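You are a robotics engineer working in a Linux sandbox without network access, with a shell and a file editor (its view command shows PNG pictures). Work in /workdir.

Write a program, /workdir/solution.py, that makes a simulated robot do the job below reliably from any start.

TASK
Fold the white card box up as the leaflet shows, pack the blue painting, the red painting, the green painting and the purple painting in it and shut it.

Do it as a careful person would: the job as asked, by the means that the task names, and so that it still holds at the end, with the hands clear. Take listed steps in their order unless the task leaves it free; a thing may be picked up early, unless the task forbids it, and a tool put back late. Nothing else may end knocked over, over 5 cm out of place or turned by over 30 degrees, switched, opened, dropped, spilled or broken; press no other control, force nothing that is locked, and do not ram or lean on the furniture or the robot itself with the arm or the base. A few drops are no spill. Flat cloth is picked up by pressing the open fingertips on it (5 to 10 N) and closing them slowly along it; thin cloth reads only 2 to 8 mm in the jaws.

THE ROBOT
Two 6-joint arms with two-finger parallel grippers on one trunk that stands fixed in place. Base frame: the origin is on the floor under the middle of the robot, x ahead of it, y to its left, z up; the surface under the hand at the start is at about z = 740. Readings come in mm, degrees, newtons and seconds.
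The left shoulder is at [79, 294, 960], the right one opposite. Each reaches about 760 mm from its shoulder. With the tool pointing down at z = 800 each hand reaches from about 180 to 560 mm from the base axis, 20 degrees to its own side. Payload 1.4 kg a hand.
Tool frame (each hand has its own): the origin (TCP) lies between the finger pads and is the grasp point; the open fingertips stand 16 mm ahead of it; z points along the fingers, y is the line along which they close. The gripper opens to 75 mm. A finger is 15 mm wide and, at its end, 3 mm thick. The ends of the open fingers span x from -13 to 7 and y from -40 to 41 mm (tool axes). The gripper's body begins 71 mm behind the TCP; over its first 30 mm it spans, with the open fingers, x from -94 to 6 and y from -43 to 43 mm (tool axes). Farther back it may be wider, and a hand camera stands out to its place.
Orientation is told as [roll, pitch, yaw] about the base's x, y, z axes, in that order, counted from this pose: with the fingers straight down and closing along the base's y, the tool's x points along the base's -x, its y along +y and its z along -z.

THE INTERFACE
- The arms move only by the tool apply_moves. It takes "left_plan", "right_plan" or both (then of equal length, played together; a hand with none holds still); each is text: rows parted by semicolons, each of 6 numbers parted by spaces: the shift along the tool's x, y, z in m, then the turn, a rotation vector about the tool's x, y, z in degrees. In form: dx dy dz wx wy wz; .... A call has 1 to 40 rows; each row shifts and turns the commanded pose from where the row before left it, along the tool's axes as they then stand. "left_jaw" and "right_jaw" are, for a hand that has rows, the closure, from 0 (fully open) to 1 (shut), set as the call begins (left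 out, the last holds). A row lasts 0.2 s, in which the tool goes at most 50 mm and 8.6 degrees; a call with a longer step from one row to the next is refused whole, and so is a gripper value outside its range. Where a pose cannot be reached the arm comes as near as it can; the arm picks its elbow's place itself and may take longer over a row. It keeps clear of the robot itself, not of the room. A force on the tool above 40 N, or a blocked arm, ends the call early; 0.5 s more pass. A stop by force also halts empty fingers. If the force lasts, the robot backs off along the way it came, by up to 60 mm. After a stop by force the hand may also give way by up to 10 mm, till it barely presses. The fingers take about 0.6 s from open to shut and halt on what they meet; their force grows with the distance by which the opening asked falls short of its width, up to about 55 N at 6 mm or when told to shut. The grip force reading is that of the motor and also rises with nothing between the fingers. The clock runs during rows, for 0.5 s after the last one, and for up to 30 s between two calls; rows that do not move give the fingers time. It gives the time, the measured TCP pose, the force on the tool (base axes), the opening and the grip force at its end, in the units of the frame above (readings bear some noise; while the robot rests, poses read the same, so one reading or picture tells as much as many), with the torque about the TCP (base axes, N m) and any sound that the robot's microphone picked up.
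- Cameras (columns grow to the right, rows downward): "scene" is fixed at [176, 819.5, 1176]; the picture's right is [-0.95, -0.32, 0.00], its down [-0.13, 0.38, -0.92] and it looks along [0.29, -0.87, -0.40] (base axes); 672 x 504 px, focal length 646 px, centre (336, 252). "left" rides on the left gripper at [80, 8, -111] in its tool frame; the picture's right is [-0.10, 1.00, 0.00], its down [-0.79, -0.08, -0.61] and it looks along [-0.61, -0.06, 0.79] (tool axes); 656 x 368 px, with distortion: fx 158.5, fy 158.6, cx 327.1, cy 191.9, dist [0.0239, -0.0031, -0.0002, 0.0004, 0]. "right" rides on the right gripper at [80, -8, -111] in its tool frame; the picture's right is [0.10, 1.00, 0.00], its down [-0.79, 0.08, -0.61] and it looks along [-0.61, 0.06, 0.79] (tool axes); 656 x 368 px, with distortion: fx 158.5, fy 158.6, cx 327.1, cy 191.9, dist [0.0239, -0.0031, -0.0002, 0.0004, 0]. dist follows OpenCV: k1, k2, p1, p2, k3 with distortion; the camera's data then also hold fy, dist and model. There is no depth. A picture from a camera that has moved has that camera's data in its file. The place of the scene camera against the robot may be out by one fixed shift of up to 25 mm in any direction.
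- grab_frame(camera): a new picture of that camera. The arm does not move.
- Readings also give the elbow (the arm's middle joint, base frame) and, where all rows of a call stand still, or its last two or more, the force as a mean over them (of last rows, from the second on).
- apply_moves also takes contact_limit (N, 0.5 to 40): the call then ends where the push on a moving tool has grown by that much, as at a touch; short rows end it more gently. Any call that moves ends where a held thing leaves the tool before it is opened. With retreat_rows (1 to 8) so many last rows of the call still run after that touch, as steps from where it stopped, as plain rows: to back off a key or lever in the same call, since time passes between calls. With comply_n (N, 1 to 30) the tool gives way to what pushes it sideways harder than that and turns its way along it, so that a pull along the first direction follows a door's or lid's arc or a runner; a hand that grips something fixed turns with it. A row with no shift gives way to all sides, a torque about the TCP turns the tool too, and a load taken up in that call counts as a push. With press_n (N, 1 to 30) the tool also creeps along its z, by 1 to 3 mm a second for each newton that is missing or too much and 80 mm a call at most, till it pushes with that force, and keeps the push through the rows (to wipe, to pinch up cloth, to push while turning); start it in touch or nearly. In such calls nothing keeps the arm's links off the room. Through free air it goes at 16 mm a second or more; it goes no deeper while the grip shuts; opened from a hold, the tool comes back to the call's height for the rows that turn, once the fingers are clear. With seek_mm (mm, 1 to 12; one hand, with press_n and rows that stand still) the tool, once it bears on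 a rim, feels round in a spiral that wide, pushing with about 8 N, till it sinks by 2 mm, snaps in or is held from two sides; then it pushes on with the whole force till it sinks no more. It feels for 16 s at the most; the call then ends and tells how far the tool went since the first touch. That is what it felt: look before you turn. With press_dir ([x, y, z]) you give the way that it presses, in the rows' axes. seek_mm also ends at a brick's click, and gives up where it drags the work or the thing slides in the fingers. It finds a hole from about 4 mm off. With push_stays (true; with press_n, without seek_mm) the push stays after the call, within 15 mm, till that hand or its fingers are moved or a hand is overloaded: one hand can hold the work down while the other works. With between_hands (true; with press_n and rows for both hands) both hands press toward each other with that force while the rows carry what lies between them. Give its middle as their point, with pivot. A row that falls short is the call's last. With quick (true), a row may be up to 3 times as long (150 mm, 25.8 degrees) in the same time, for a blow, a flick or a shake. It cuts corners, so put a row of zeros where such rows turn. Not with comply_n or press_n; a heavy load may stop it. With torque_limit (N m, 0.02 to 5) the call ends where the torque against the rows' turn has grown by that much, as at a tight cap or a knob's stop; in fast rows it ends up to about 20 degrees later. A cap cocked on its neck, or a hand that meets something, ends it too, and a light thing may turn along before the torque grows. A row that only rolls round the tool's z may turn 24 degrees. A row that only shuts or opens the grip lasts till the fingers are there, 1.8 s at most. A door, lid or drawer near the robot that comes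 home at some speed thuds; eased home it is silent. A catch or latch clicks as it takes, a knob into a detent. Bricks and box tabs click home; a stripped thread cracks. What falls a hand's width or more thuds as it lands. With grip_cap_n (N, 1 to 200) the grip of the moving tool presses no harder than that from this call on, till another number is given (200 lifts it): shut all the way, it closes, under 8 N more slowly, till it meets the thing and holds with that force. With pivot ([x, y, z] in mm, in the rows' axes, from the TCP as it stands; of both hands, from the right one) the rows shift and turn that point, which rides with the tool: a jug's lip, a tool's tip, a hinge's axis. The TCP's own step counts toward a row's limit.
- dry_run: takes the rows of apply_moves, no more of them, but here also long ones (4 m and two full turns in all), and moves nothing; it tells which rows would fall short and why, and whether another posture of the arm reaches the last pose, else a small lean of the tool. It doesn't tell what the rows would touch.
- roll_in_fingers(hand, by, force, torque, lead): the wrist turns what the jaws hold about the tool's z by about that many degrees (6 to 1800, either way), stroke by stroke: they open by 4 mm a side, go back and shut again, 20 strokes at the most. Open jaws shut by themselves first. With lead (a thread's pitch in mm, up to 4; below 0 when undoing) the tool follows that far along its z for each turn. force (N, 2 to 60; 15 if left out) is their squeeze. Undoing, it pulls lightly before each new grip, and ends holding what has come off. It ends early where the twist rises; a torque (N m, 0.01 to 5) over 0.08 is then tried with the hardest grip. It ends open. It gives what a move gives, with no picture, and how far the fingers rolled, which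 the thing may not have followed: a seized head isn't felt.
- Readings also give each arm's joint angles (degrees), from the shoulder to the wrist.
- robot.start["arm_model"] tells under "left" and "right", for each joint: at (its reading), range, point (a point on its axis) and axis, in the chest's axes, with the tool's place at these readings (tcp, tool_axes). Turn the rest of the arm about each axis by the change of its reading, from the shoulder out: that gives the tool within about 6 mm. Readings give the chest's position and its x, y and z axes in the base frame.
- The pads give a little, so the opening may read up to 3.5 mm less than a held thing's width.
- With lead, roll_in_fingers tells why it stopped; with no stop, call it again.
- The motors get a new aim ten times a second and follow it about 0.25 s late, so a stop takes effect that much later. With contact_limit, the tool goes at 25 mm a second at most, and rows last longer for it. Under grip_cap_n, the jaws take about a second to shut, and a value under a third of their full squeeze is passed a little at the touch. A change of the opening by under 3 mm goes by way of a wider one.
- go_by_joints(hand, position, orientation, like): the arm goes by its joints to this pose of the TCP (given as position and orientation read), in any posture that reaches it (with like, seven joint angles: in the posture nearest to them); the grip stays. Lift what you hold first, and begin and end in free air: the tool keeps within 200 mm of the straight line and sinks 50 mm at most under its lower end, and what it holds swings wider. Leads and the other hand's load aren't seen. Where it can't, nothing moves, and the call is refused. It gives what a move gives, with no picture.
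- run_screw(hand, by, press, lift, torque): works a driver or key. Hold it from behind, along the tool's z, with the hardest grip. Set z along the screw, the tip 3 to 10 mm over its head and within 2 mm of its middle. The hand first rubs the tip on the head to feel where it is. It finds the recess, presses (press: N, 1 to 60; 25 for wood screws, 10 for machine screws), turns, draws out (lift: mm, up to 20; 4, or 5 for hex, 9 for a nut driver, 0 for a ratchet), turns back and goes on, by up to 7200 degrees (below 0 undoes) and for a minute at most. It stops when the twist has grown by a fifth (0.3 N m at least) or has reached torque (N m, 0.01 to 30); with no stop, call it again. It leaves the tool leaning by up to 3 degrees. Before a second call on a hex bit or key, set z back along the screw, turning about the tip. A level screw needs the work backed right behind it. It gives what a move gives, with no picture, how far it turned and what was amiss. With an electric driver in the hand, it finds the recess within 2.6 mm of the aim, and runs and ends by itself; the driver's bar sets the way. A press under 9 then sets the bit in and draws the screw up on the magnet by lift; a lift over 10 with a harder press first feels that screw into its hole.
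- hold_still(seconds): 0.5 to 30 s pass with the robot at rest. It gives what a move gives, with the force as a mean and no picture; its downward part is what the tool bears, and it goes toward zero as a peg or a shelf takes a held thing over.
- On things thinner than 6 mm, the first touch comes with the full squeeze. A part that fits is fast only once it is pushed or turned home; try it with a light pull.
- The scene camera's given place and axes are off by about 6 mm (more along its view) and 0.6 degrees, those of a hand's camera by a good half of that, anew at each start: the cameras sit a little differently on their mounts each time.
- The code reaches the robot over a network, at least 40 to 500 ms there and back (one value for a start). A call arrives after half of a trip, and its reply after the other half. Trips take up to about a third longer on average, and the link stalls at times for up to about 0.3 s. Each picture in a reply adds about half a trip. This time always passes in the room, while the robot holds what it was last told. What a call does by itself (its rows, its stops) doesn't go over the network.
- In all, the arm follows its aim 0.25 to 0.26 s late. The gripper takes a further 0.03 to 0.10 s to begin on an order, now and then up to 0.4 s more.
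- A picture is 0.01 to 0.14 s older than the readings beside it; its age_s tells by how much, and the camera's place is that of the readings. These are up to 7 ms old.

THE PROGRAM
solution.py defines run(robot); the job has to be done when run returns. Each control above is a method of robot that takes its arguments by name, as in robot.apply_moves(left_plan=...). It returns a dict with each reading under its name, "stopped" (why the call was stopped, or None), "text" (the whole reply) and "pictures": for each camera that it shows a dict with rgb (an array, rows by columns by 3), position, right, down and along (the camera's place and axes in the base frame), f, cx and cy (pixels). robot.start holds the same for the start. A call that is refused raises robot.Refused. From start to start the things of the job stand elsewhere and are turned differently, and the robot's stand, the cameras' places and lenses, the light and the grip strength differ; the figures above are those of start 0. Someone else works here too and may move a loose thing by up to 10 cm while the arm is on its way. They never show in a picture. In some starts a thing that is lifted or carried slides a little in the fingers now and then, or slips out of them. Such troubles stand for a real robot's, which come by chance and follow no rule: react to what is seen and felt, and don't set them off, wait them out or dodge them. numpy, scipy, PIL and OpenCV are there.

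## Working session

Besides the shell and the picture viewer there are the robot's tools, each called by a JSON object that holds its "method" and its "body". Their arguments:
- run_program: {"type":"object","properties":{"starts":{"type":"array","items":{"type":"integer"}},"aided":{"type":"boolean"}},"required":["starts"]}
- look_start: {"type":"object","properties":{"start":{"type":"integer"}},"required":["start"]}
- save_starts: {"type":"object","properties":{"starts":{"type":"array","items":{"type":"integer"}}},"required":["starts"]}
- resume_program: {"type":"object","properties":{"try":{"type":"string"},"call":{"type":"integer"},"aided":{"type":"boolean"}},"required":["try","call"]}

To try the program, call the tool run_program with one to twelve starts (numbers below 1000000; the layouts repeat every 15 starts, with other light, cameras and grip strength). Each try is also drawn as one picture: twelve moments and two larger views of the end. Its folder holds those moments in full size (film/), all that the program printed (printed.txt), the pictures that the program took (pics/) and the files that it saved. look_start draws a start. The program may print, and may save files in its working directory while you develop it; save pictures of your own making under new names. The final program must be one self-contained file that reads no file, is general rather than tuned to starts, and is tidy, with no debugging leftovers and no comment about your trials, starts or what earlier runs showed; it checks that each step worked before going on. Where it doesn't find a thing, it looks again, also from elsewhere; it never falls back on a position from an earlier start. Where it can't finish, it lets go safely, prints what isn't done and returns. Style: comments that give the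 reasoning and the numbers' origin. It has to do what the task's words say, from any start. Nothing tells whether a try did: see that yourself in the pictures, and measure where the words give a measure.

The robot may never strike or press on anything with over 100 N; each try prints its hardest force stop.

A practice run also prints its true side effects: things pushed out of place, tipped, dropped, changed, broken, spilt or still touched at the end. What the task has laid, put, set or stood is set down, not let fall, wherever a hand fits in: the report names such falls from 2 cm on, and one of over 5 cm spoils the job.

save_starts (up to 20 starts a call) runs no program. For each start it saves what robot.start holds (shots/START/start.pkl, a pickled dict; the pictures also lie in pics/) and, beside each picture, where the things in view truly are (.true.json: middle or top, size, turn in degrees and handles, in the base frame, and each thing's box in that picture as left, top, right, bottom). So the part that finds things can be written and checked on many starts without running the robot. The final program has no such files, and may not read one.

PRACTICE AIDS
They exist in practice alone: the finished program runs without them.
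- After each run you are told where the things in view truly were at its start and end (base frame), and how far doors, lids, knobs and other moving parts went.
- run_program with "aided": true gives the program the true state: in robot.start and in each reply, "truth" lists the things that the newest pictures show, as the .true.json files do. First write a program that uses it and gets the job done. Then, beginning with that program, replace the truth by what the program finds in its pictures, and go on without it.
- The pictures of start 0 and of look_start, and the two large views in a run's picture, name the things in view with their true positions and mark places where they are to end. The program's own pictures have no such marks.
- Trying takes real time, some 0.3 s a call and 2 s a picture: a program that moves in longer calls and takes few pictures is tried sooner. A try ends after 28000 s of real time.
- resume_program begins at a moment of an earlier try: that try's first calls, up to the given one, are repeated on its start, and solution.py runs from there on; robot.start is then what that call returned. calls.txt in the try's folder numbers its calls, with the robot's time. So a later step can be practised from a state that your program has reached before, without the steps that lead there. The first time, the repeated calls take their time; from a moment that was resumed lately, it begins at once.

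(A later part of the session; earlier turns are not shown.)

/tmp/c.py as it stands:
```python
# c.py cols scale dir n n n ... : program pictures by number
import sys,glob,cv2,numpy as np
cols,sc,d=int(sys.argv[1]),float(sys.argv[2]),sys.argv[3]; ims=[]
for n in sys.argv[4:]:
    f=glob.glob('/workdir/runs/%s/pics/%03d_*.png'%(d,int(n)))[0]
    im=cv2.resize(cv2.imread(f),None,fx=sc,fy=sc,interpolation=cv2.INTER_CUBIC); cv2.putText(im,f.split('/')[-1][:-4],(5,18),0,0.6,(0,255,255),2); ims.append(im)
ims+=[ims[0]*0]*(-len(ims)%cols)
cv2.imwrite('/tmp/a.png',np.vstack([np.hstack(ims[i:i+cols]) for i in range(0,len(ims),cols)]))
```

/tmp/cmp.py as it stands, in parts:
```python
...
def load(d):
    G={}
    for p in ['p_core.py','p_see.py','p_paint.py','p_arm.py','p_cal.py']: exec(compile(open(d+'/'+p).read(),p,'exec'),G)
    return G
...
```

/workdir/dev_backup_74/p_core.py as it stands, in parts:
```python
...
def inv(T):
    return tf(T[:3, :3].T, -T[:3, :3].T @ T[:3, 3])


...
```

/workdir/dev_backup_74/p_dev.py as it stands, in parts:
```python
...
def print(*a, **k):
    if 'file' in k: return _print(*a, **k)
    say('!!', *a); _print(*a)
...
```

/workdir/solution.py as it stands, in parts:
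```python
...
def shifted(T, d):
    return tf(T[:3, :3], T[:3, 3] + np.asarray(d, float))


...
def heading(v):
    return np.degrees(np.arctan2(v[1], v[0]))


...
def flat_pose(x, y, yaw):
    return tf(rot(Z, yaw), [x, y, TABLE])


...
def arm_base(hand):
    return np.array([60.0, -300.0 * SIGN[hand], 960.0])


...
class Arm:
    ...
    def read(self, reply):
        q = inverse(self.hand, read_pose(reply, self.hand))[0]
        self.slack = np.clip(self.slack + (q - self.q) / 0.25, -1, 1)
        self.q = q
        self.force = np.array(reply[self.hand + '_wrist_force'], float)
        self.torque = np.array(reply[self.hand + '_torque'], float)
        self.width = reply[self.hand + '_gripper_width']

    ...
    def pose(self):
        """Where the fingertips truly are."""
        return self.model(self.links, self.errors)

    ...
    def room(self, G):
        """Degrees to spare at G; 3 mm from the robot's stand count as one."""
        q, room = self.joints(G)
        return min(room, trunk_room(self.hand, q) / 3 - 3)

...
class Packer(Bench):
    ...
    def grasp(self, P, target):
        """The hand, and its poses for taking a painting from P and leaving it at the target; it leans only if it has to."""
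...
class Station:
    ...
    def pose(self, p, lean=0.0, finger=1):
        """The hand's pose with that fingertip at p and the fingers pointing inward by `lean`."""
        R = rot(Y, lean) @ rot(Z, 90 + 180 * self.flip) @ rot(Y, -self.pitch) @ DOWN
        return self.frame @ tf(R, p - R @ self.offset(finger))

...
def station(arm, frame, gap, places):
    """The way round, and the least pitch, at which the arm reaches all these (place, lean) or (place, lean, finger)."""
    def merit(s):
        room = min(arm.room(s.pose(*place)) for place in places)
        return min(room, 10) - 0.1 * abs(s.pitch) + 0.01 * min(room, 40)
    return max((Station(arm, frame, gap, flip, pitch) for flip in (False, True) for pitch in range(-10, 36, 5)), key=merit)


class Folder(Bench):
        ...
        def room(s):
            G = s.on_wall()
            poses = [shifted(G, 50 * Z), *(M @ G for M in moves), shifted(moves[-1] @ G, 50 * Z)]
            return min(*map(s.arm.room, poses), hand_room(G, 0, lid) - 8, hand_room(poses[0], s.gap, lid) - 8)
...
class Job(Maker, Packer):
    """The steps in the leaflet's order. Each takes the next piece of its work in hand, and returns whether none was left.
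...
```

View /tmp/a.png

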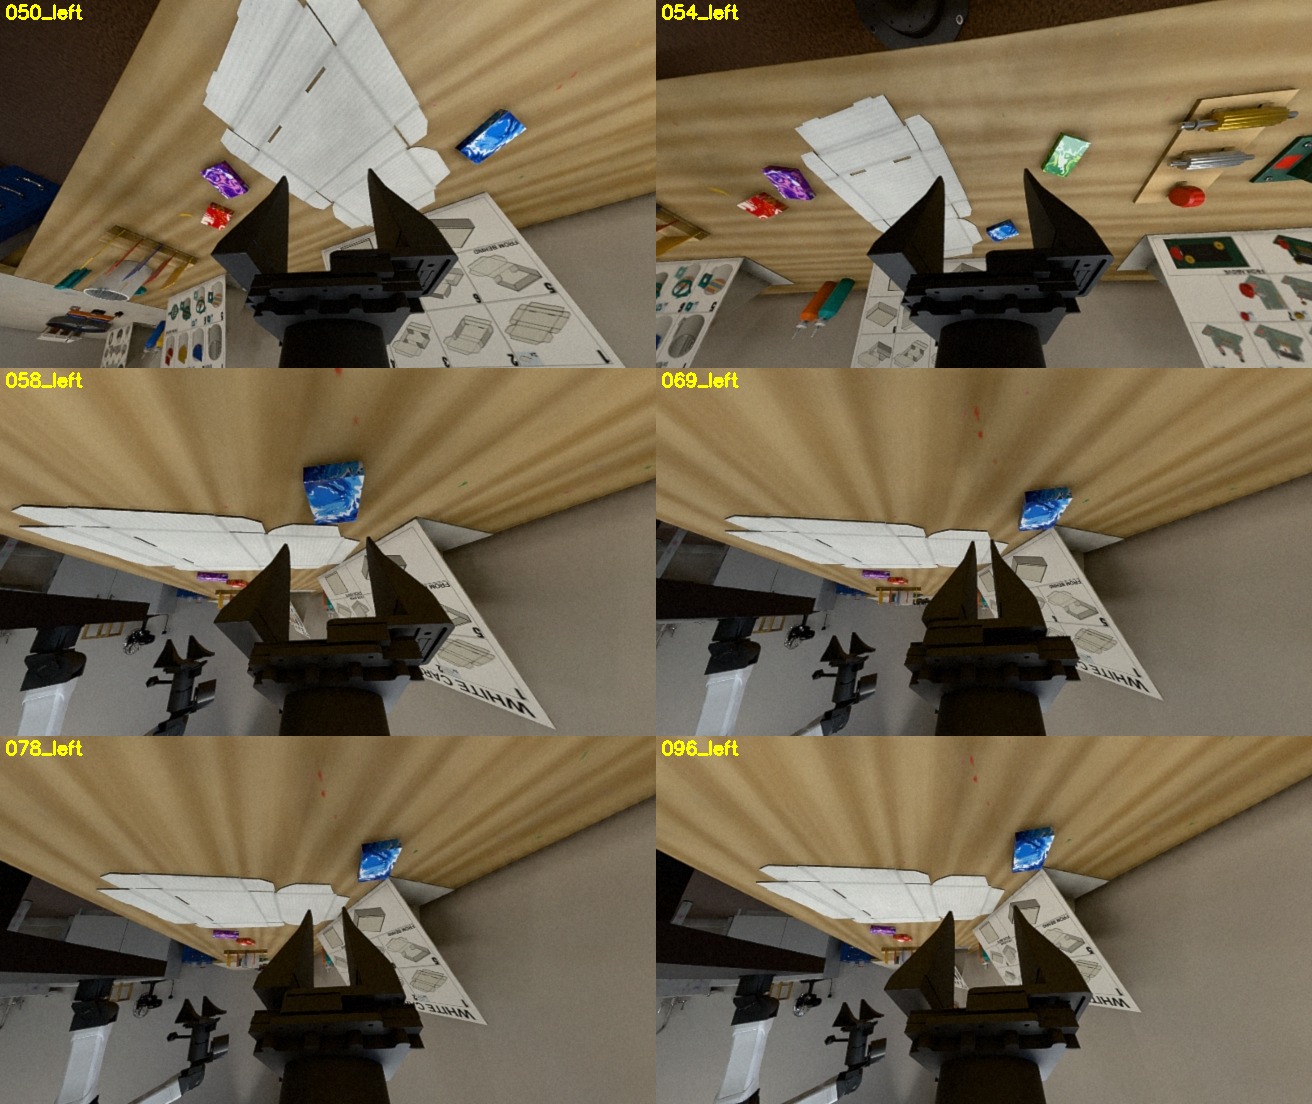

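```bash
cd /workdir/runs; awk '$2>1285 && $2<1420' 074_start54/calls.txt | sed 's/ s apply_moves/A/; s/ s grab_frame/g/; s/ s go_by_joints/J/' | tr '\n' ';'; echo; cat > /tmp/cam.py <<'E'
import sys,glob,json,numpy as np
d=sys.argv[1]; a,b=int(sys.argv[2]),int(sys.argv[3])
for f in sorted(glob.glob('/workdir/runs/%s/pics/*.json'%d),key=lambda f:int(f.split('/')[-1].split('_')[0])):
    n=int(f.split('/')[-1].split('_')[0])
    if a<=n<=b and 'true' not in f:
        j=json.load(open(f)); R=np.array([j['right'],j['down'],j['along']]).T
        s=1 if 'left' in f else -1
        C=np.array([[-0.10*s,1,0],[-0.79,-0.08*s,-0.61],[-0.61,-0.06*s,0.79]]).T
        T=R@np.linalg.inv(C); p=np.array(j['position'])-T@[80,8*s,-111]+16*T[:,2]
        print(f.split('/')[-1][:-5],np.round(p),'z',np.round(T[:,2],2),'x',np.round(T[:,0],2))
E
python /tmp/cam.py 074_start54 770 860 | head -40
```

```text
669 1286.3A;670 1287.6A;671 1290.8A;672 1292.9A;673 1294.0A;674 1295.7A;675 1295.9g;676 1296.3g;677 1296.6g;678 1301.8A;679 1302.0g;680 1303.7A;681 1305.2A;682 1308.4A;683 1309.7A;684 1312.1A;685 1313.4A;686 1316.5A;687 1318.7A;688 1319.8A;689 1321.5A;690 1321.7g;691 1322.1g;692 1322.5g;693 1326.6A;694 1326.8g;695 1327.2g;696 1330.5A;697 1334.0A;698 1341.0A;699 1342.1A;700 1343.8A;701 1344.0g;702 1344.4g;703 1350.0A;704 1350.4g;705 1350.8g;706 1355.6A;707 1356.7A;708 1358.1A;709 1360.4A;710 1362.7A;711 1363.0g;712 1363.3g;713 1365.6g;714 1366.0g;715 1368.4A;716 1369.3J;717 1370.2J;718 1370.4g;719 1370.8g;720 1375.7A;721 1376.9A;722 1378.2A;723 1380.6A;724 1382.9A;725 1383.1g;726 1383.5g;727 1385.8g;728 1386.2g;729 1388.5A;730 1389.5J;731 1390.4J;732 1390.7g;733 1391.0g;734 1396.0A;735 1397.1A;736 1398.4A;737 1400.8A;738 1403.1A;739 1403.3g;740 1403.7g;741 1406.0g;742 1406.4g;743 1408.8A;744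 1409.7J;745 1410.7J;746 1410.9g;747 1411.2g;748 1415.2A;749 1416.3A;750 1417.7A;
772_left [398. 254. 816.] z [-0.02 -0.78 -0.63] x [-0.99 -0.04  0.07]
773_right [ 398. -170.  827.] z [-0.01  0.71 -0.71] x [-1.   -0.01  0.01]
774_left [398. 254. 816.] z [-0.01 -0.78 -0.63] x [-0.99 -0.04  0.07]
776_right [ 398. -170.  827.] z [-0.01  0.71 -0.71] x [-1.   -0.01  0.01]
780_left [395. 241. 823.] z [-0.04 -0.78 -0.63] x [-1.    0.02  0.04]
781_right [ 399. -138.  822.] z [-0.01  0.72 -0.7 ] x [-1.   -0.01  0.  ]
787_left [402. 241. 816.] z [-0.01 -0.77 -0.64] x [-1.   -0.03  0.05]
788_right [ 398. -169.  826.] z [-0.02  0.71 -0.7 ] x [-1.   -0.01  0.02]
789_left [402. 241. 816.] z [-0.01 -0.77 -0.64] x [-1.   -0.03  0.05]
790_right [ 398. -169.  826.] z [-0.02  0.71 -0.7 ] x [-1.   -0.01  0.01]
794_left [396. 240. 825.] z [-0.04 -0.78 -0.63] x [-1.    0.02  0.04]
795_right [ 399. -140.  820.] z [-0.02  0.72 -0.7 ] x [-1.   -0.02  0.01]
801_left [402. 244. 817.] z [-0.   -0.77 -0.64] x [-1.   -0.03  0.05]
802_right [ 399. -169.  825.] z [-0.02  0.72 -0.7 ] x [-1.   -0.02  0.01]
803_left [402. 244. 817.] z [-0.   -0.77 -0.64] x [-1.   -0.03  0.04]
804_right [ 399. -169.  826.] z [-0.02  0.72 -0.7 ] x [-1.   -0.02  0.01]
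808_left [396. 240. 825.] z [-0.04 -0.78 -0.63] x [-1.    0.02  0.04]
809_right [ 399. -140.  821.] z [-0.02  0.72 -0.7 ] x [-1.   -0.02  0.01]
815_left [402. 240. 816.] z [-0.01 -0.77 -0.64] x [-1.   -0.02  0.04]
816_right [ 400. -170.  827.] z [-0.02  0.72 -0.7 ] x [-1.   -0.02  0.01]
817_left [402. 240. 816.] z [-0.01 -0.77 -0.64] x [-1.   -0.02  0.04]
818_right [ 400. -170.  827.] z [-0.02  0.72 -0.7 ] x [-1.   -0.02  0.01]
822_left [398. 240. 825.] z [-0.03 -0.78 -0.63] x [-1.    0.02  0.03]
823_right [ 400. -140.  822.] z [-0.02  0.72 -0.7 ] x [-1.   -0.01  0.01]
830_left [401. 238. 816.] z [-0.01 -0.77 -0.64] x [-0.99 -0.04  0.05]
831_right [ 400. -171.  828.] z [-0.02  0.72 -0.7 ] x [-1.   -0.01  0.02]
832_left [401. 239. 816.] z [-0.01 -0.77 -0.64] x [-0.99 -0.04  0.05]
833_right [ 400. -171.  828.] z [-0.02  0.72 -0.7 ] x [-1.   -0.01  0.02]
837_left [395. 239. 825.] z [-0.04 -0.78 -0.63] x [-1.    0.02  0.04]
838_right [ 400. -141.  823.] z [-0.02  0.72 -0.7 ] x [-1.   -0.01  0.01]
844_left [402. 239. 815.] z [-0.   -0.77 -0.65] x [-1.   -0.04  0.05]
845_right [ 400. -171.  827.] z [-0.02  0.72 -0.7 ] x [-1.   -0.02  0.01]
846_left [402. 239. 815.] z [-0.   -0.77 -0.65] x [-1.   -0.04  0.05]
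847_right [ 400. -171.  827.] z [-0.02  0.72 -0.7 ] x [-1.   -0.02  0.01]
851_left [396. 239. 824.] z [-0.04 -0.77 -0.63] x [-1.    0.02  0.04]
852_right [ 399. -142.  821.] z [-0.02  0.72 -0.7 ] x [-1.   -0.02  0.01]
858_left [400. 240. 817.] z [-0.01 -0.76 -0.65] x [-0.99 -0.04  0.05]
859_right [ 400. -173.  826.] z [-0.02  0.72 -0.7 ] x [-1.   -0.02  0.01]
860_left [401. 240. 817.] z [-0.01 -0.76 -0.65] x [-0.99 -0.04  0.05]
```

```bash
cd /workdir/runs; ls 074_start54/film; python - <<'E'
import cv2,glob,numpy as np
fs=sorted(glob.glob('074_start54/film/*.png'))[9:12]
ims=[cv2.imread(f) for f in fs]; print(ims[0].shape)
cv2.imwrite('/tmp/a.png',np.hstack([im[100:460,0:440] for im in ims]))
E
awk '$2>1020 && $2<1200' 074_start54/calls.txt | sed 's/ s apply_moves/A/; s/ s grab_frame/g/; s/ s go_by_joints/J/' | tr '\n' ';'; python /tmp/cam.py 074_start54 600 770 | cut -c1-32 | tr '\n' ';'
```

```text
00_0s.png
01_53s.png
02_94s.png
03_152s.png
04_239s.png
05_373s.png
06_518s.png
07_727s.png
08_897s.png
09_1110s.png
10_1296s.png
11_1566s.png
(400, 640, 3)
531 1025.7A;532 1025.9g;533 1026.2g;534 1029.3A;535 1031.9A;536 1033.9A;537 1035.0A;538 1036.7A;539 1038.3A;540 1040.4A;541 1041.7A;542 1043.0A;543 1044.1A;544 1045.5A;545 1046.6A;546 1047.7A;547 1049.4A;548 1050.6A;549 1052.3A;550 1053.5A;551 1054.8A;552 1056.1A;553 1059.2A;554 1062.6A;555 1064.1A;556 1064.3g;557 1064.7g;558 1071.7A;559 1071.9g;560 1072.3g;561 1075.6A;562 1078.2A;563 1080.3A;564 1082.7A;565 1090.1A;566 1092.3A;567 1093.8A;568 1095.0A;569 1096.3A;570 1098.6A;571 1101.0A;572 1101.2g;573 1101.5g;574 1110.0A;575 1110.9J;576 1111.9J;577 1112.1g;578 1112.5g;579 1115.0g;580 1115.3g;581 1120.7A;582 1120.9g;583 1121.2g;584 1123.5A;585 1127.1A;586 1129.3A;587 1130.4A;588 1132.1A;589 1132.3g;590 1132.7g;591 1139.5A;592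 1139.7g;593 1140.1g;594 1143.4A;595 1145.9A;596 1148.0A;597 1150.4A;598 1157.8A;599 1160.0A;600 1161.4A;601 1162.5A;602 1163.9A;603 1166.2A;604 1168.5A;605 1168.8g;606 1169.2g;607 1171.7g;608 1172.0g;609 1178.3A;610 1179.2J;611 1180.2J;612 1180.4g;613 1180.7g;614 1186.7A;615 1186.9g;616 1187.2g;617 1193.5A;618 1193.8g;619 1194.1g;620 1197.3A;613_left [336.  68. 801.] z [ 0.;614_right [334. -29. 817.] z [ 0;616_left [323.  92. 789.] z [ 0.;617_right [ 412. -184.  805.] z ;629_left [368. -13. 789.] z [ 0.;630_right [ 425. -216.  812.] z ;635_left [386. -32. 933.] z [ 0.;636_right [ 369. -231.  932.] z ;637_left [387. -33. 933.] z [ 0.;638_right [ 369. -231.  932.] z ;640_left [283. 387. 920.] z [-0.;641_right [ 338. -246.  808.] z ;647_left [283. 387. 920.] z [-0.;648_right [ 334. -207.  810.] z ;650_left [335.  90. 784.] z [ 0.;651_right [ 429. -199.  805.] z ;664_left [375. -14. 790.] z [ 0.;665_right [ 416. -225.  815.] z ;666_left [376. -14. 790.] z [ 0.;667_right [ 416. -225.  816.] z ;671_left [282. 385. 917.] z [-0.;672_right [ 521. -199.  806.] z ;674_left [405. -92. 906.] z [ 0.;675_right [ 419. -290.  904.] z ;677_left [285. 383. 920.] z [-0.;678_right [ 529. -216.  810.] z ;684_left [284. 383. 920.] z [-0.;685_right [389. -93. 811.] z [-0;687_left [334. 345. 796.] z [-0.;702_left [413.  34. 800.] z [-0.;703_left [413.  34. 800.] z [-0.;704_right [ 285. -376.  922.] z ;706_right [ 336. -342.  798.] z ;717_right [411. -34. 802.] z [-0;718_left [283. 386. 920.] z [-0.;719_right [411. -34. 802.] z [-0;721_left [439. 349. 799.] z [-0.;735_left [412.  32. 816.] z [-0.;737_left [412.  32. 816.] z [-0.;738_right [ 289. -379.  921.] z ;740_right [ 444. -343.  799.] z ;751_right [410. -35. 818.] z [-0;752_left [283. 386. 920.] z [-0.;753_right [410. -35. 818.] z [-0;755_left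 [282. 386. 921.] z [-0.;756_right [416. -95. 809.] z [ 0;762_left [281. 386. 921.] z [-0.;763_right [492. -49. 809.] z [-0;765_left [395. 245. 824.] z [-0.;766_right [ 401. -138.  822.] z ;
```

View /tmp/a.png

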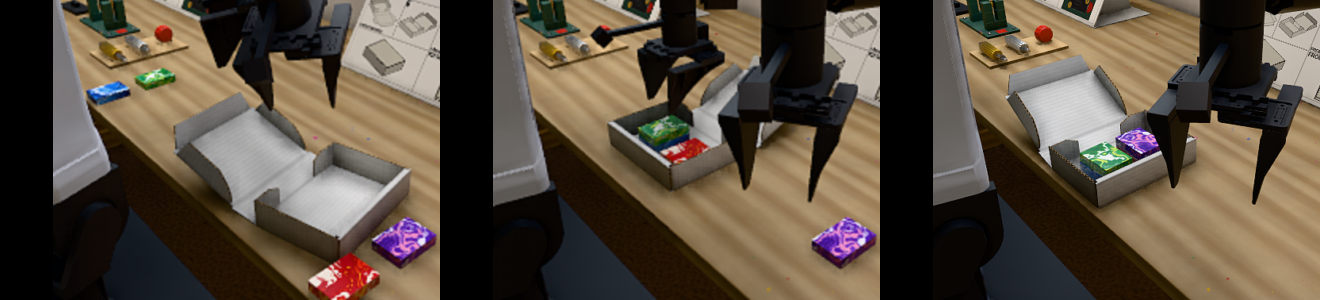

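```bash
cd /workdir/dev; grep -n "^def \|^class " p_see.py; sed -n '/^class Fit/,$p' p_see.py
```

```text
9:def blank():
51:def edge_samples(step=5.0):
65:def border(name):
71:def rim(name):
79:def lineage(name):
91:def frames(angles):
100:def placed(B, angles):
105:def outlines(F):
109:def hanging_on(names):
120:def level_grid(middle, half, scale, height):
126:class View:
202:def visible_edges(view, pose, F, panels):
251:def edge_steps(view, uv, normal, kind, reach):
267:def cover(view, F):
279:def agreement(views, cameras, F, panels, reach):
290:class Fit:
361:def climb(score, x, sizes, turn):
371:def search_box(views, B, angles):
381:def scan(views, fit, angles, names):
391:def track(views, B, angles, unsure=(), fixed=()):
413:def match_blank(view, middle, span, yaws, scale):
440:def fingertips(view, mount):
class Fit:
    """The box's place, its creases and the cameras' poses, drawn to the edges in some pictures by robust least squares.

    `box` (mm, degrees), `creases` (name: degrees) and `camera` (degrees, mm) give how far each may be off; the default for the
    cameras is what the calibrated arms are good for. Panels that hang on a crease in `skip` are left out. The edges are
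    looked for within each of `reaches` (pixels) in turn. Afterwards `hits` and `samples` count each panel's edge samples that
    were found and looked for, `spread` tells how well each crease is known, and `doubt` (mm) how well the box's place.
    """

    def __init__(self, views, B, angles, creases, box=(8, 3), camera=(0.25, 0.8), skip=(), reaches=(10, 6, 3, 2, 2)):
        prior = np.r_[box[0], box[0], box[1], [creases.get(name, 0) for name in CREASES], np.tile(np.repeat(camera, 3), len(views))]
        prior = np.diag(1 / (prior ** 2 + 1e-6))
        panels, x, H = ~hanging_on(skip), np.zeros(len(prior)), prior
        for reach in (*reaches, None):
            self.B, self.angles = slid(B, x), {name: angles.get(name, 0.0) + d for name, d in zip(CREASES, x[3:])}
            self.cameras = [nudge(view.pose, d) for view, d in zip(views, x[3 + len(CREASES):].reshape(-1, 6))]
            k, miss, J = map(np.concatenate, zip(*(self.measure(views, i, panels, reach or 2) for i in range(len(views)))))
            found, step = np.isfinite(miss), np.zeros(len(x))
            for _ in range(6 if reach else 0):
                # An edge is good to about 0.9 pixels; one that is off by much of the reach is some other edge.
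                w = 1 / (1 + ((miss + J @ step)[found] / (reach / 4)) ** 2) ** 2 / 0.9 ** 2
                H = J[found].T @ (J[found] * w[:, None]) + prior
                step = -np.linalg.solve(H, J[found].T @ (w * miss[found]) + prior @ x)
            x = x + step
        self.hits, self.samples = (dict(zip(NAMES, np.bincount(some, minlength=len(NAMES)))) for some in (k[np.abs(miss) < 1], k))
        spread = np.sqrt(np.diag(np.linalg.inv(H)))
        self.spread, self.doubt = dict(zip(CREASES, spread[3:])), max(spread[0], spread[1], 2 * spread[2])
        self.found = sum(self.hits.values())
        self.missed, self.share = len(k) - self.found, self.found / (len(k) + 1e-9)

    def shows(self, name, expected):
        """Whether the edges that hang on this crease were found and tell its angle. Fewer will do if they say what was expected."""
        hits, samples = (sum(counts[panel] for panel in NAMES if name in lineage(panel)) for counts in (self.hits, self.samples))
        share = 0.35 if abs(self.angles[name] - expected) < 4.5 else 0.55
        return hits >= 4 and hits > share * samples and self.spread[name] < 2.7

    def measure(self, views, i, panels, reach):
        """For each sample in one picture: its panel, how many pixels it lies beyond its edge, and how each unknown moves it."""
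        view, pose, F = views[i], self.cameras[i], placed(self.B, self.angles)
        k, P, uv, normal, kind = visible_edges(view, pose, F, panels)
        J = np.zeros((len(k), 3 + len(CREASES) + 6 * len(views)))
        if not len(k):
            return k, np.zeros(0), J
        # Of two clear steps the nearer one is taken, and its peak is placed by a parabola. Under 7 % it is the wood's grain.
        s, step = edge_steps(view, uv, normal, kind, reach)

        def around(j):
            return (step[np.arange(len(k)), j + d] for d in (-1, 0, 1))
        j = np.clip((np.minimum(step, 0.35) * (1 - 0.5 * (s / reach) ** 2) + 0.2 * step).argmax(1), 1, len(s) - 2)
        a, b, c = around(j)
        j = np.clip(j + np.sign(c - a).astype(int) * (np.maximum(a, c) > b), 1, len(s) - 2)
        a, b, c = around(j)
        miss = np.where(b > 0.07, -s[j] - 0.25 * np.clip((a - c) / (a - 2 * b + c - 1e-9), -2, 2), np.nan)
        gradient = ((view.project(P + 0.01 * np.eye(3)[:, None], pose) - uv) * normal).sum(2).T / 0.01

        def turning(point):
            return np.radians(np.cross(P - point, gradient))
        J[:, :2], J[:, 2] = gradient[:, :2], turning(self.B[:3, 3])[:, 2]
        for m, name in enumerate(CREASES, 1):
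            _, point, axis = PANELS[name][:3]
            J[:, 2 + m] = MOVES[k, m] * (turning(ap(F[m], [*point, CARD / 2])) @ F[m, :3, :3] @ axis)
        J[:, 3 + len(CREASES) + 6 * i:][:, :6] = -np.c_[turning(pose[:3, 3]), gradient]
        return k, miss, J


STRIDES = [np.array(d) for d in sorted(itertools.product((0, 1, -1), repeat=3), key=np.count_nonzero) if np.count_nonzero(d) < 3]
# Where a crease may rest. Pressed right over, it springs back to less than 125 degrees; the ears stop the front at upright,
# and only they can also be bent the wrong way.
SPANS = {**dict.fromkeys(CREASES, (0, 125)), **dict.fromkeys(EARS + HEELS, (-30, 125)), 'front': (0, 100), 'inner': (0, 140)}


def climb(score, x, sizes, turn):
    """Hill climbing over (x, y, yaw) in ever shorter strides; `turn` degrees count as one millimetre."""
    for size in sizes:
        for _ in range(6):
            x, last = max((x + size * d * [1, 1, turn] for d in STRIDES), key=score), x
            if np.allclose(x, last):
                break
    return x


def search_box(views, B, angles):
    """Places near B at which the box's outline covers most card. A loose thing may have been moved by 10 cm."""
    F = placed(np.eye(4), angles)

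    def score(x):
        return sum(cover(view, slid(B, x) @ F) for view in views)
    grid = itertools.product(range(-120, 121, 40), range(-120, 121, 40), range(-36, 37, 18))
    return [slid(B, climb(score, x, (16, 8, 4, 2), 0.45)) for x in sorted(grid, key=score)[-4:]]


def scan(views, fit, angles, names):
    """The angles with the named creases set as the pictures bear out best; the expected ones win a near tie."""
    panels, step = hanging_on(names), 3 * len(names)
    options = [{**angles, **dict(zip(names, values))} for values in itertools.product(*(range(*SPANS[n], step) for n in names))]

    def score(option):
        return agreement(views, fit.cameras, placed(fit.B, option), panels, 1 + step / 6) + 3 * (option is angles)
    return max([angles] + options, key=score)


def track(views, B, angles, unsure=(), fixed=()):
    """The fit of the box near B. Each group in `unsure` names creases that may stand at any angle; `fixed` ones can't have moved.

    The box is placed first, by its sure panels alone; if that fits badly, it is searched for.
    """
    creases = {name: 0.6 if name in fixed else 3 for name in CREASES}

    def settle(place):
        stiff = {name: spread / 3 for name, spread in creases.items()}
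        return Fit(views, place, angles, stiff, skip=[group[0] for group in unsure], reaches=(10, 8, 6, 4, 2, 2))

    def merit(fit):
        return fit.found - 0.8 * fit.missed + 0.3 * sum(cover(view, placed(fit.B, angles)) for view in views)
    fit = settle(B)
    if fit.share < 0.8 or fit.doubt > 2:
        fit = max([fit] + [settle(place) for place in search_box(views, B, angles)], key=merit)
        fit = max([fit] + [settle(slid(fit.B, 12 * d)) for d in STRIDES[1:] if not d[2]], key=merit)
    for group in unsure:
        angles = scan(views, fit, angles, group)
    return Fit(views, fit.B, angles, {**creases, **{name: 6 for group in unsure for name in group}}, reaches=(5, 3, 2, 2))


def match_blank(view, middle, span, yaws, scale):
    """The flat blank's best place within `span` of `middle`, by its white against the bench in a plan view of `scale` mm a pixel."""
    reach = 320  # The flap's corners lie 285 mm from the middle of the floor.
    P = level_grid(middle, (span + reach,) * 2, scale, TABLE + CARD)
    rgb = view.sample(view.rgb, view.project(P), 0)
    white = np.clip((rgb[..., 2] / (rgb[..., 0] + 1) - 0.77) / 0.08, -1, 1)
    white[(rgb.min(2) < 0.7 * rgb.max(2)) | (rgb[..., 2] < 0.4 * view.level)] = -1
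    white = (white * view.shows(P)).astype(np.float32)
    band, best = np.ones((int(48 / scale) + 1,) * 2, np.uint8), (-np.inf, None)
    for yaw in yaws:
        shape = np.zeros((int(2 * reach / scale) + 1,) * 2, np.uint8)
        for panel in PANELS.values():
            corners = (np.array(panel[3]) @ rot(Z, yaw)[:2, :2].T + reach)[:, ::-1] / scale
            cv2.fillPoly(shape, [np.round(16 * corners).astype(np.int32)], 1, shift=4)
        # A band inside the outline is to be white and one outside it is not; the middle counts for less.
        template = 2.0 * shape - cv2.dilate(shape, band) - 0.6 * cv2.erode(shape, band)
        scores = cv2.matchTemplate(white, template.astype(np.float32), cv2.TM_CCORR) / np.abs(template).sum()
        _, score, _, (col, row) = cv2.minMaxLoc(scores)
        if score > best[0]:
            best = (score, flat_pose(middle[0] - span + row * scale, middle[1] - span + col * scale, yaw))
    return best[1]


# The points of the open fingers that their own camera sees, in the hand's frame.
TIP_MARKS = np.array([[6.0, -39.2, -2.1], [6.0, 39.2, -2.1]])


def fingertips(view, mount):
    """The pixel of each open finger's point, found as the apex of its dark outline; None if the ground behind it is unfit."""
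    tips = []
    for guess in view.project(TIP_MARKS, mount):
        u, v = np.meshgrid(np.arange(-13, 13, 0.125), np.arange(-13, 16, 0.125))
        patch = view.sample(view.blue, np.stack([u, v], -1) + guess)
        dark, light = np.percentile(patch, [4, 70])
        if light - dark < 0.3 * view.level:
            return None
        _, labels, stats, _ = cv2.connectedComponentsWithStats((patch < dark + 0.45 * (light - dark)).astype(np.uint8))
        rows, cols = np.nonzero(labels == 1 + stats[1:, cv2.CC_STAT_AREA].argmax())
        top = rows < rows.min() + 12
        if rows.min() == 0 or np.ptp(cols[top]) > 48:
            return None
        tips.append(guess + [u[0, 0] + cols[top].mean() / 8, v[0, 0] + rows.min() / 8])
    return np.array(tips)
```

```bash
cd /workdir/runs; awk '$2>590 && $2<1000' 074_start48/calls.txt | sed 's/ s apply_moves/A/; s/ s grab_frame/g/; s/ s go_by_joints/J/' | tr '\n' ';'; echo;  python /tmp/cam.py 074_start48 385 560 | cut -c1-28 | tr '\n' ';'
```

```text
312 591.6A;313 591.7g;314 592.0g;315 595.0A;316 597.5A;317 599.6A;318 601.4A;319 603.2A;320 606.5A;321 609.2A;322 612.4A;323 613.9A;324 615.4A;325 616.6A;326 618.3A;327 618.4g;328 618.7g;329 623.9A;330 624.0g;331 624.3g;332 627.4A;333 631.6A;334 636.0A;335 637.1A;336 638.8A;337 638.9g;338 639.1g;339 647.2A;340 647.3g;341 647.6g;342 649.8A;343 652.3A;344 654.3A;345 655.8A;346 658.0A;347 660.5A;348 663.0A;349 664.5A;350 666.2A;351 670.9A;352 675.0A;353 675.1g;354 675.4g;355 678.2A;356 680.1A;357 683.8A;358 686.0A;359 688.1A;360 689.7A;361 691.2A;362 692.6A;363 693.8A;364 696.5A;365 698.3A;366 700.9A;367 702.8A;368 704.6A;369 707.7A;370 710.8A;371 713.9A;372 716.9A;373 720.0A;374 723.1A;375 726.2A;376 729.4A;377 732.4A;378 734.5A;379 735.7A;380 737.8A;381 742.1A;382 746.0A;383 749.2A;384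 750.7A;385 750.9g;386 751.1g;387 756.3A;388 757.2J;389 762.4A;390 763.5J;391 763.8g;392 764.0g;393 770.3A;394 773.1A;395 777.4A;396 777.6g;397 777.8g;398 782.4A;399 782.6g;400 782.8g;401 789.5A;402 789.6g;403 789.9g;404 793.1A;405 795.6A;406 797.4A;407 799.5A;408 800.9A;409 802.4A;410 803.9A;411 805.3A;412 807.5A;413 809.4A;414 811.4A;415 813.3A;416 815.1A;417 818.2A;418 821.2A;419 824.3A;420 827.4A;421 830.5A;422 833.5A;423 836.6A;424 839.6A;425 842.7A;426 845.0A;427 846.2A;428 848.3A;429 852.6A;430 856.5A;431 859.7A;432 861.2A;433 861.3g;434 861.5g;435 866.5A;436 871.7A;437 871.9g;438 872.1g;439 877.2A;440 880.1A;441 884.5A;442 884.7g;443 884.9g;444 889.4A;445 889.5g;446 889.8g;447 895.2A;448 895.4g;449 895.6g;450 898.6A;451 901.0A;452 902.9A;453 905.5A;454 906.9A;455 908.4A;456 909.8A;457 911.2A;458 913.5A;459 915.4A;460 918.1A;461 919.9A;462 921.8A;463 924.8A;464 927.9A;465 931.0A;466 934.0A;467 937.1A;468 940.1A;469 943.2A;470 946.3A;471 949.4A;472 951.4A;473 952.7A;474 954.7A;475 959.0A;476 962.9A;477 966.1A;478 967.6A;479 967.7g;480 968.0g;481 974.8A;482 974.9g;483 975.2g;484 978.3A;485 981.0A;486 982.8A;487 984.9A;488 986.4A;489 987.8A;490 989.3A;491 990.7A;492 992.9A;493 994.7A;494 996.8A;495 998.7A;
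385_right [471. -59. 801.] z;387_left [379.  10. 804.] z ;388_right [ 380. -202.  792.;401_left [371.  14. 737.] z ;402_right [ 377. -167.  815.;435_left [374.  16. 807.] z ;436_right [ 369. -100.  804.;441_left [369.  15. 850.] z ;442_right [ 354. -185.  851.;446_left [432.  37. 858.] z ;447_right [ 434. -200.  854.;449_left [306.  51. 854.] z ;450_right [ 306. -220.  855.;453_left [366.  12. 803.] z ;454_right [ 370. -127.  839.;485_left [368.  16. 812.] z ;486_right [ 364. -104.  809.;489_left [363.  20. 857.] z ;490_right [ 348. -177.  854.;495_left [430.  40. 858.] z ;496_right [ 431. -191.  855.;498_left [302.  59. 855.] z ;499_right [ 303. -214.  855.;501_left [361.  20. 803.] z ;502_right [ 370. -128.  840.;533_left [362.  21. 810.] z ;534_right [ 362. -106.  813.;536_left [365.  21. 804.] z ;537_right [ 368. -125.  842.;
```

```bash
cd /workdir/runs; python /tmp/c.py 2 1 074_start48 388 402 401 436 435 449 450 454
```

```text
(no output)
```

View /tmp/a.png

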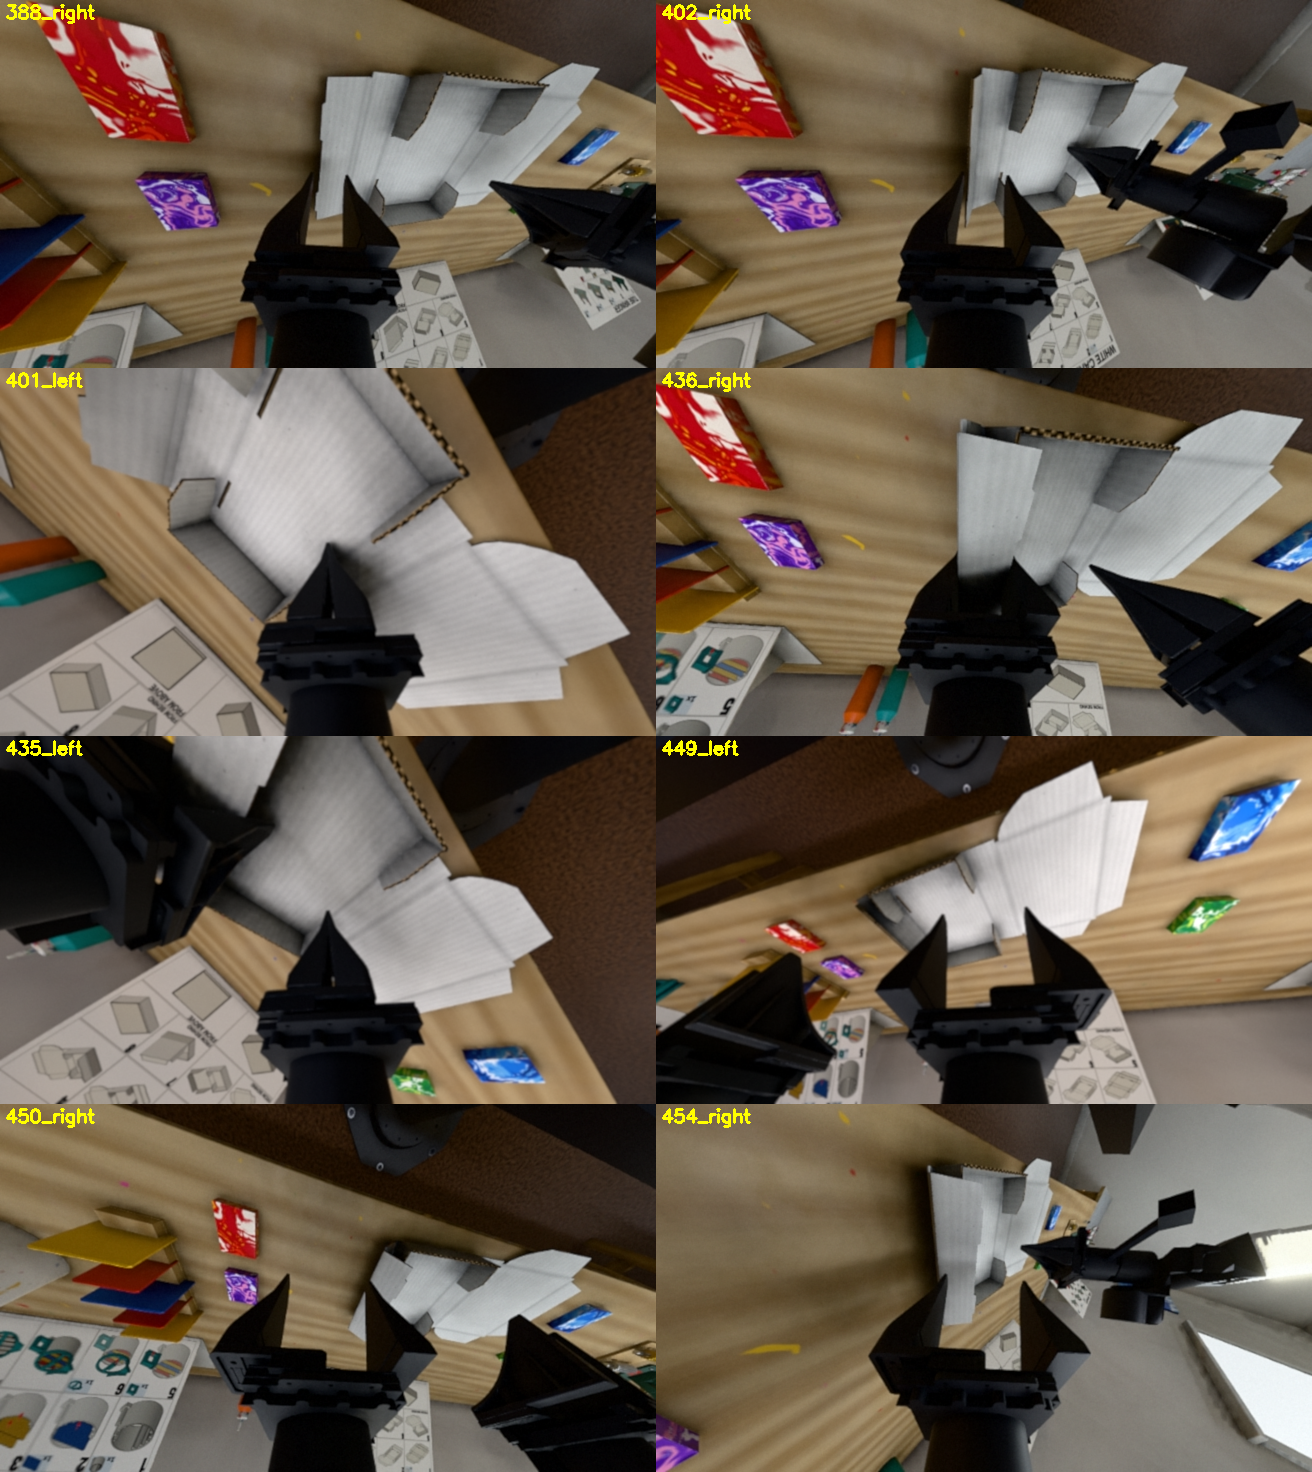

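```bash
cd /workdir/dev; sed -n 1,120p p_core.py | grep -n "def \|class " ; sed -n '/^def tool/,/^$/p;/^def flat_pose/,/^$/p;/^def heading/,/^$/p;/^def hand_parts/,/^$/p;/^class Trouble/,/^def /p' p_core.py p_see.py; cat lib.py | head -30; cat mock.py
```

```text
24:class Trouble(Exception):
28:class Slip(Trouble):
32:class Moved(Exception):
43:def rot(axis, deg):
48:def rotvec(R):
52:def tf(R=None, p=None):
62:def inv(T):
66:def ap(T, P):
71:def about(axis, deg, point):
77:def shifted(T, d):
81:def nudge(T, x):
86:def slid(T, step):
91:def blend(A, B, t):
97:def wrap(deg):
101:def heading(v):
105:def yaw_of(T):
109:def flat_pose(x, y, yaw):
113:def gone(A, B, reach):
class Trouble(Exception):
    """A piece of work did not come off."""


class Slip(Trouble):
    """The controller stopped a move because a panel that touched both fingers has left one of them."""


class Moved(Exception):
    """A thing is not where it was when the work on it was planned."""


# ------------------------------------------------------------------------------------------------------------------ geometry

X, Y, Z = np.eye(3)
# The bench's height as the task gives it. Whatever it is off by goes into the arms' calibration.
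TABLE = 740.0


def rot(axis, deg):
def heading(v):
    return np.degrees(np.arctan2(v[1], v[0]))

def flat_pose(x, y, yaw):
    return tf(rot(Z, yaw), [x, y, TABLE])

def tool(p, yaw=0.0, pitch=0.0, roll=0.0):
    """A hand's pose at p. With pitch the fingers point ahead, away from the camera's side; with roll they point to the left."""
    return tf(rot(Z, yaw) @ rot(Y, -pitch) @ rot(X, roll) @ DOWN, p)

def hand_parts(gap):
    """Points on each finger, on the gripper's body and on its camera, after the task's figures and the hands' pictures.

import sys,pickle,glob,json,time,os; sys.path.insert(0,'/workdir/dev')
for _p in ['p_core.py','p_see.py','p_arm.py','p_cal.py']+['p_paint.py']*os.path.exists('/workdir/dev/p_paint.py'): exec(compile(open('/workdir/dev/'+_p).read(),_p,'exec'))
np.set_printoptions(precision=1,suppress=True,linewidth=200)
ALL=np.ones(len(NAMES),bool)
def overlay(view,B,angles,pose=None,sc=2):
    im=cv2.resize(np.clip(view.rgb,0,255).astype(np.uint8),None,fx=sc,fy=sc,interpolation=cv2.INTER_CUBIC)
    k,P,uv,n,kind=visible_edges(view,view.pose if pose is None else pose,placed(B,angles),ALL)
    if len(k):
        e=edge_steps(view,uv,n,kind,1)[1].max(1)
        for u,v,c in zip(uv,e,kind): cv2.circle(im,(int((u[0]+.5)*sc),int((u[1]+.5)*sc)),2,[(0,200,0),(0,255,255),(0,80,255)][c] if v>0.07 else (255,0,0),-1)
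    return im[...,::-1].copy()
def sheet(ims,cols,sc=1):
    ims=[cv2.resize(i,None,fx=sc,fy=sc,interpolation=cv2.INTER_AREA) for i in ims]
    H=max(i.shape[0] for i in ims);W=max(i.shape[1] for i in ims)
    S=np.zeros((H*((len(ims)+cols-1)//cols),W*cols,3),np.uint8)
    for k,im in enumerate(ims): S[k//cols*H:k//cols*H+im.shape[0],k%cols*W:k%cols*W+im.shape[1]]=im
    cv2.imwrite('/tmp/a.png',S)
_T={}
def tints(start):
    if start not in _T: _T[start]={c:View(p).tint for c,p in pickle.load(open('/workdir/shots/%d/start.pkl'%start,'rb'))['pictures'].items()}
    return _T[start]
def snap(f):
    d=pickle.load(open(f,'rb'))
    if 'png' in d['pic']: d['pic']['rgb']=cv2.imdecode(d['pic']['png'],1)
    d['view']=View(d['pic'],d['tint'] if 'tint' in d else tints(int(f.split('start')[1].split('/')[0]))[d['cam']],d['pose'],[(d['tips'][h],d['widths'][h]) for h in HANDS] if d['cam']!='scene' else None); d['n']=int(f.split('snap_')[1][:-4]); return d
def groups(run):
    out=[];last=-9
    for f in sorted(glob.glob('/workdir/runs/%03d_*/snap_*.pkl'%run),key=lambda f:int(f.split('snap_')[1][:-4])):
        n=int(f.split('snap_')[1][:-4])
        if n!=last+1: out.append([])
# offline: runs solution.py against a robot that lands exactly on its aim, with perfect eyes; prints the least clearances
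import os,sys,pickle,glob,json,time,numpy as np
st=int(sys.argv[1]); os.makedirs('/tmp/mock%d'%st,exist_ok=True); os.chdir('/tmp/mock%d'%st)
G={'__name__':'sol'}; exec(compile(open('/workdir/solution.py').read(),'solution.py','exec'),G); globals().update({k:v for k,v in G.items() if k not in ('__name__',)})
T={t['name']:t for f in glob.glob('/workdir/shots/%d/pics/*.true.json'%st) for t in json.load(open(f))['things']}
off=[float(v) for v in sys.argv[3:6]] or [0,0,0]
tp=lambda n: slid(flat_pose(*T[n]['centre'][:2],T[n]['yaw']),off if n[0]=='w' else [0,0,0])
class M:
    Refused=RuntimeError
    start=pickle.load(open('/workdir/shots/%d/start.pkl'%st,'rb')); w={'left':75,'right':75}; t=0
    def rep(s):
        rig=DEV['job'].rig; r={'time_s':s.t,'text':'time_s click','stopped':None,'pictures':s.start['pictures']}
        for h in HANDS:
            P=forward(h,rig[h].aim)[0]
            r[h+'_position']=P[:3,3]-TIP*P[:3,2]; r[h+'_orientation']=Rotation.from_matrix(P[:3,:3]@DOWN).as_euler('xyz',degrees=True)
            r[h+'_wrist_force']=-rig[h].push[:3]; r[h+'_torque']=[0,0,0]; r[h+'_gripper_width']=max(s.w[h],46*DEV['tag'].startswith('shift'),10*DEV['tag'].startswith('roll'))
        return r
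    def apply_moves(s,**k):
        s.t+=0.5+0.2*max(len(k.get(h+'_plan','').split(';')) for h in HANDS)
        for h in s.w:
            if h+'_jaw' in k: s.w[h]=75*(1-k[h+'_jaw'])
        return s.rep()
    def grab_frame(s,camera): return s.rep()
    def go_by_joints(s,**k): return s.rep()
DEV['mock']=True
def look(job): job.unsure=[]; return True
Bench.look=look
def fake_survey(rig,B):
    for hand, postures in (('left', SURVEY), ('right', SURVEY), ('left', SURVEY[:1])):
        s, middle = SIGN[hand], ap(B, [0, 10, 0]); R = rot(Z, np.degrees(np.arctan2(*(middle - arm_base(hand))[1::-1])))
        rig.fly({other(hand): PARK[other(hand)]})
        for ahead, aside, height, turn, pitch, roll in postures: rig.fly({hand: rig.reachable(hand, tf(R, middle) @ tool([ahead, s * aside, height], s * turn, pitch, s * roll), PARK[other(hand)])})
def cal(job):
    DEV['tag']='cal'; job.B=tp('white card box'); fake_survey(job.rig,job.B); job.paintings={c:tp(c+' painting') for c in HUES}
Job.calibrate=cal
def sight(job,hand,colour,P,within): job.paintings[colour]=P; return P
Packer.sight=sight
if len(sys.argv)>2 and sys.argv[2]!='-': DEV['until']=sys.argv[2]
t=time.time(); G['run'](M())
bad=[(k,v) for k,v in DEV.get('min',{}).items() if os.environ.get('ALL') or v[0]<12 or v[1]<12 or v[2]<10 or v[3]<2 or v[4]<0]
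print=_print
print('start',st,'sim %.0f cpu %.0f'%(DEV['t'],time.time()-t),'; '.join('%s h%.0f t%.0f tr%.0f j%.0f r%.0f'%(k,*v) for k,v in bad))
```

```bash
cd /workdir/dev; cat > /tmp/r.py <<'E'
import pickle,numpy as np
exec(open('/workdir/solution.py').read())
class M: start=pickle.load(open('/workdir/shots/8/start.pkl','rb'))
job=Job(M()); job.B=flat_pose(465,70,-79)
for x,y in ((616,289),(660,245),(634,142),(680,300),(700,313),(720,300),(700,100),(700,440),(600,460),(230,300),(200,250),(220,100)):
    out=[]
    for yaw in range(0,180,22):
        P=flat_pose(x,y,yaw); h,G,e=job.grasp(P,flat_pose(450,345,0)); out.append(min(job.rig[h].room(G),job.rig[h].room(shifted(G,55*Z))))
    fr=flat_pose(x,y,heading(arm_base('left')-P[:3,3])); rr=[]
    for lean in (35,45,52):
        s=station(job.rig['left'],fr,0,[([10,0,16],lean),([10,0,66],lean)]); rr.append((round(min(s.arm.room(s.pose([10,0,z],lean)) for z in (16,66))),s.flip,s.pitch))
    print(x,y,np.round(out),rr)
E
python /tmp/r.py
```

```text
616 289 [15. 11. 16.  4. 18.  7. 14. 10. 14.] [(33, False, 0), (32, False, 0), (32, False, 0)]
660 245 [ 14.  21.   8.   7. -35.   6.  19.   8.  14.] [(32, False, 0), (32, True, 0), (31, True, 0)]
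634 142 [ 17.  18.  10. -16.   8.   8.   6.  18.  18.] [(32, False, 0), (32, False, 0), (31, False, 0)]
680 300 [ 18.  10.  14.   6. -54.  -8.   7.   7.  18.] [(32, False, 0), (32, False, 0), (31, False, 0)]
700 313 [ 19.  11.   8. -21. -72. -36.  12.   4.  18.] [(32, False, 0), (31, False, 0), (31, False, 0)]
720 300 [ -3.   7. -11. -37. -93. -48. -19.   7.  -4.] [(23, False, 0), (31, False, 0), (31, False, 0)]
700 100 [-17. -21. -36. -93. -71. -27. -17. -22. -20.] [(15, True, 0), (31, False, 0), (31, False, 0)]
700 440 [  5.   5.  11.  -7. -59. -76. -26.   7.   4.] [(26, False, 0), (31, False, 0), (31, False, 0)]
600 460 [ 5.  7. 21.  5.  7. 16.  8. 12. 23.] [(33, False, 0), (32, False, 0), (32, False, 0)]
230 300 [-2. -1.  4.  3. -1.  2.  5. -0. -2.] [(-16, False, -10), (-20, False, -10), (-23, False, -10)]
200 250 [ -5.  -4.  -3.  -6. -11.  -7.  -3.  -4.  -5.] [(-24, True, 0), (-25, True, -10), (-25, True, -10)]
220 100 [-0.  1.  1. -0. -5. -1.  4. -3. -0.] [(-12, True, -10), (-18, True, -10), (-22, True, -10)]
```

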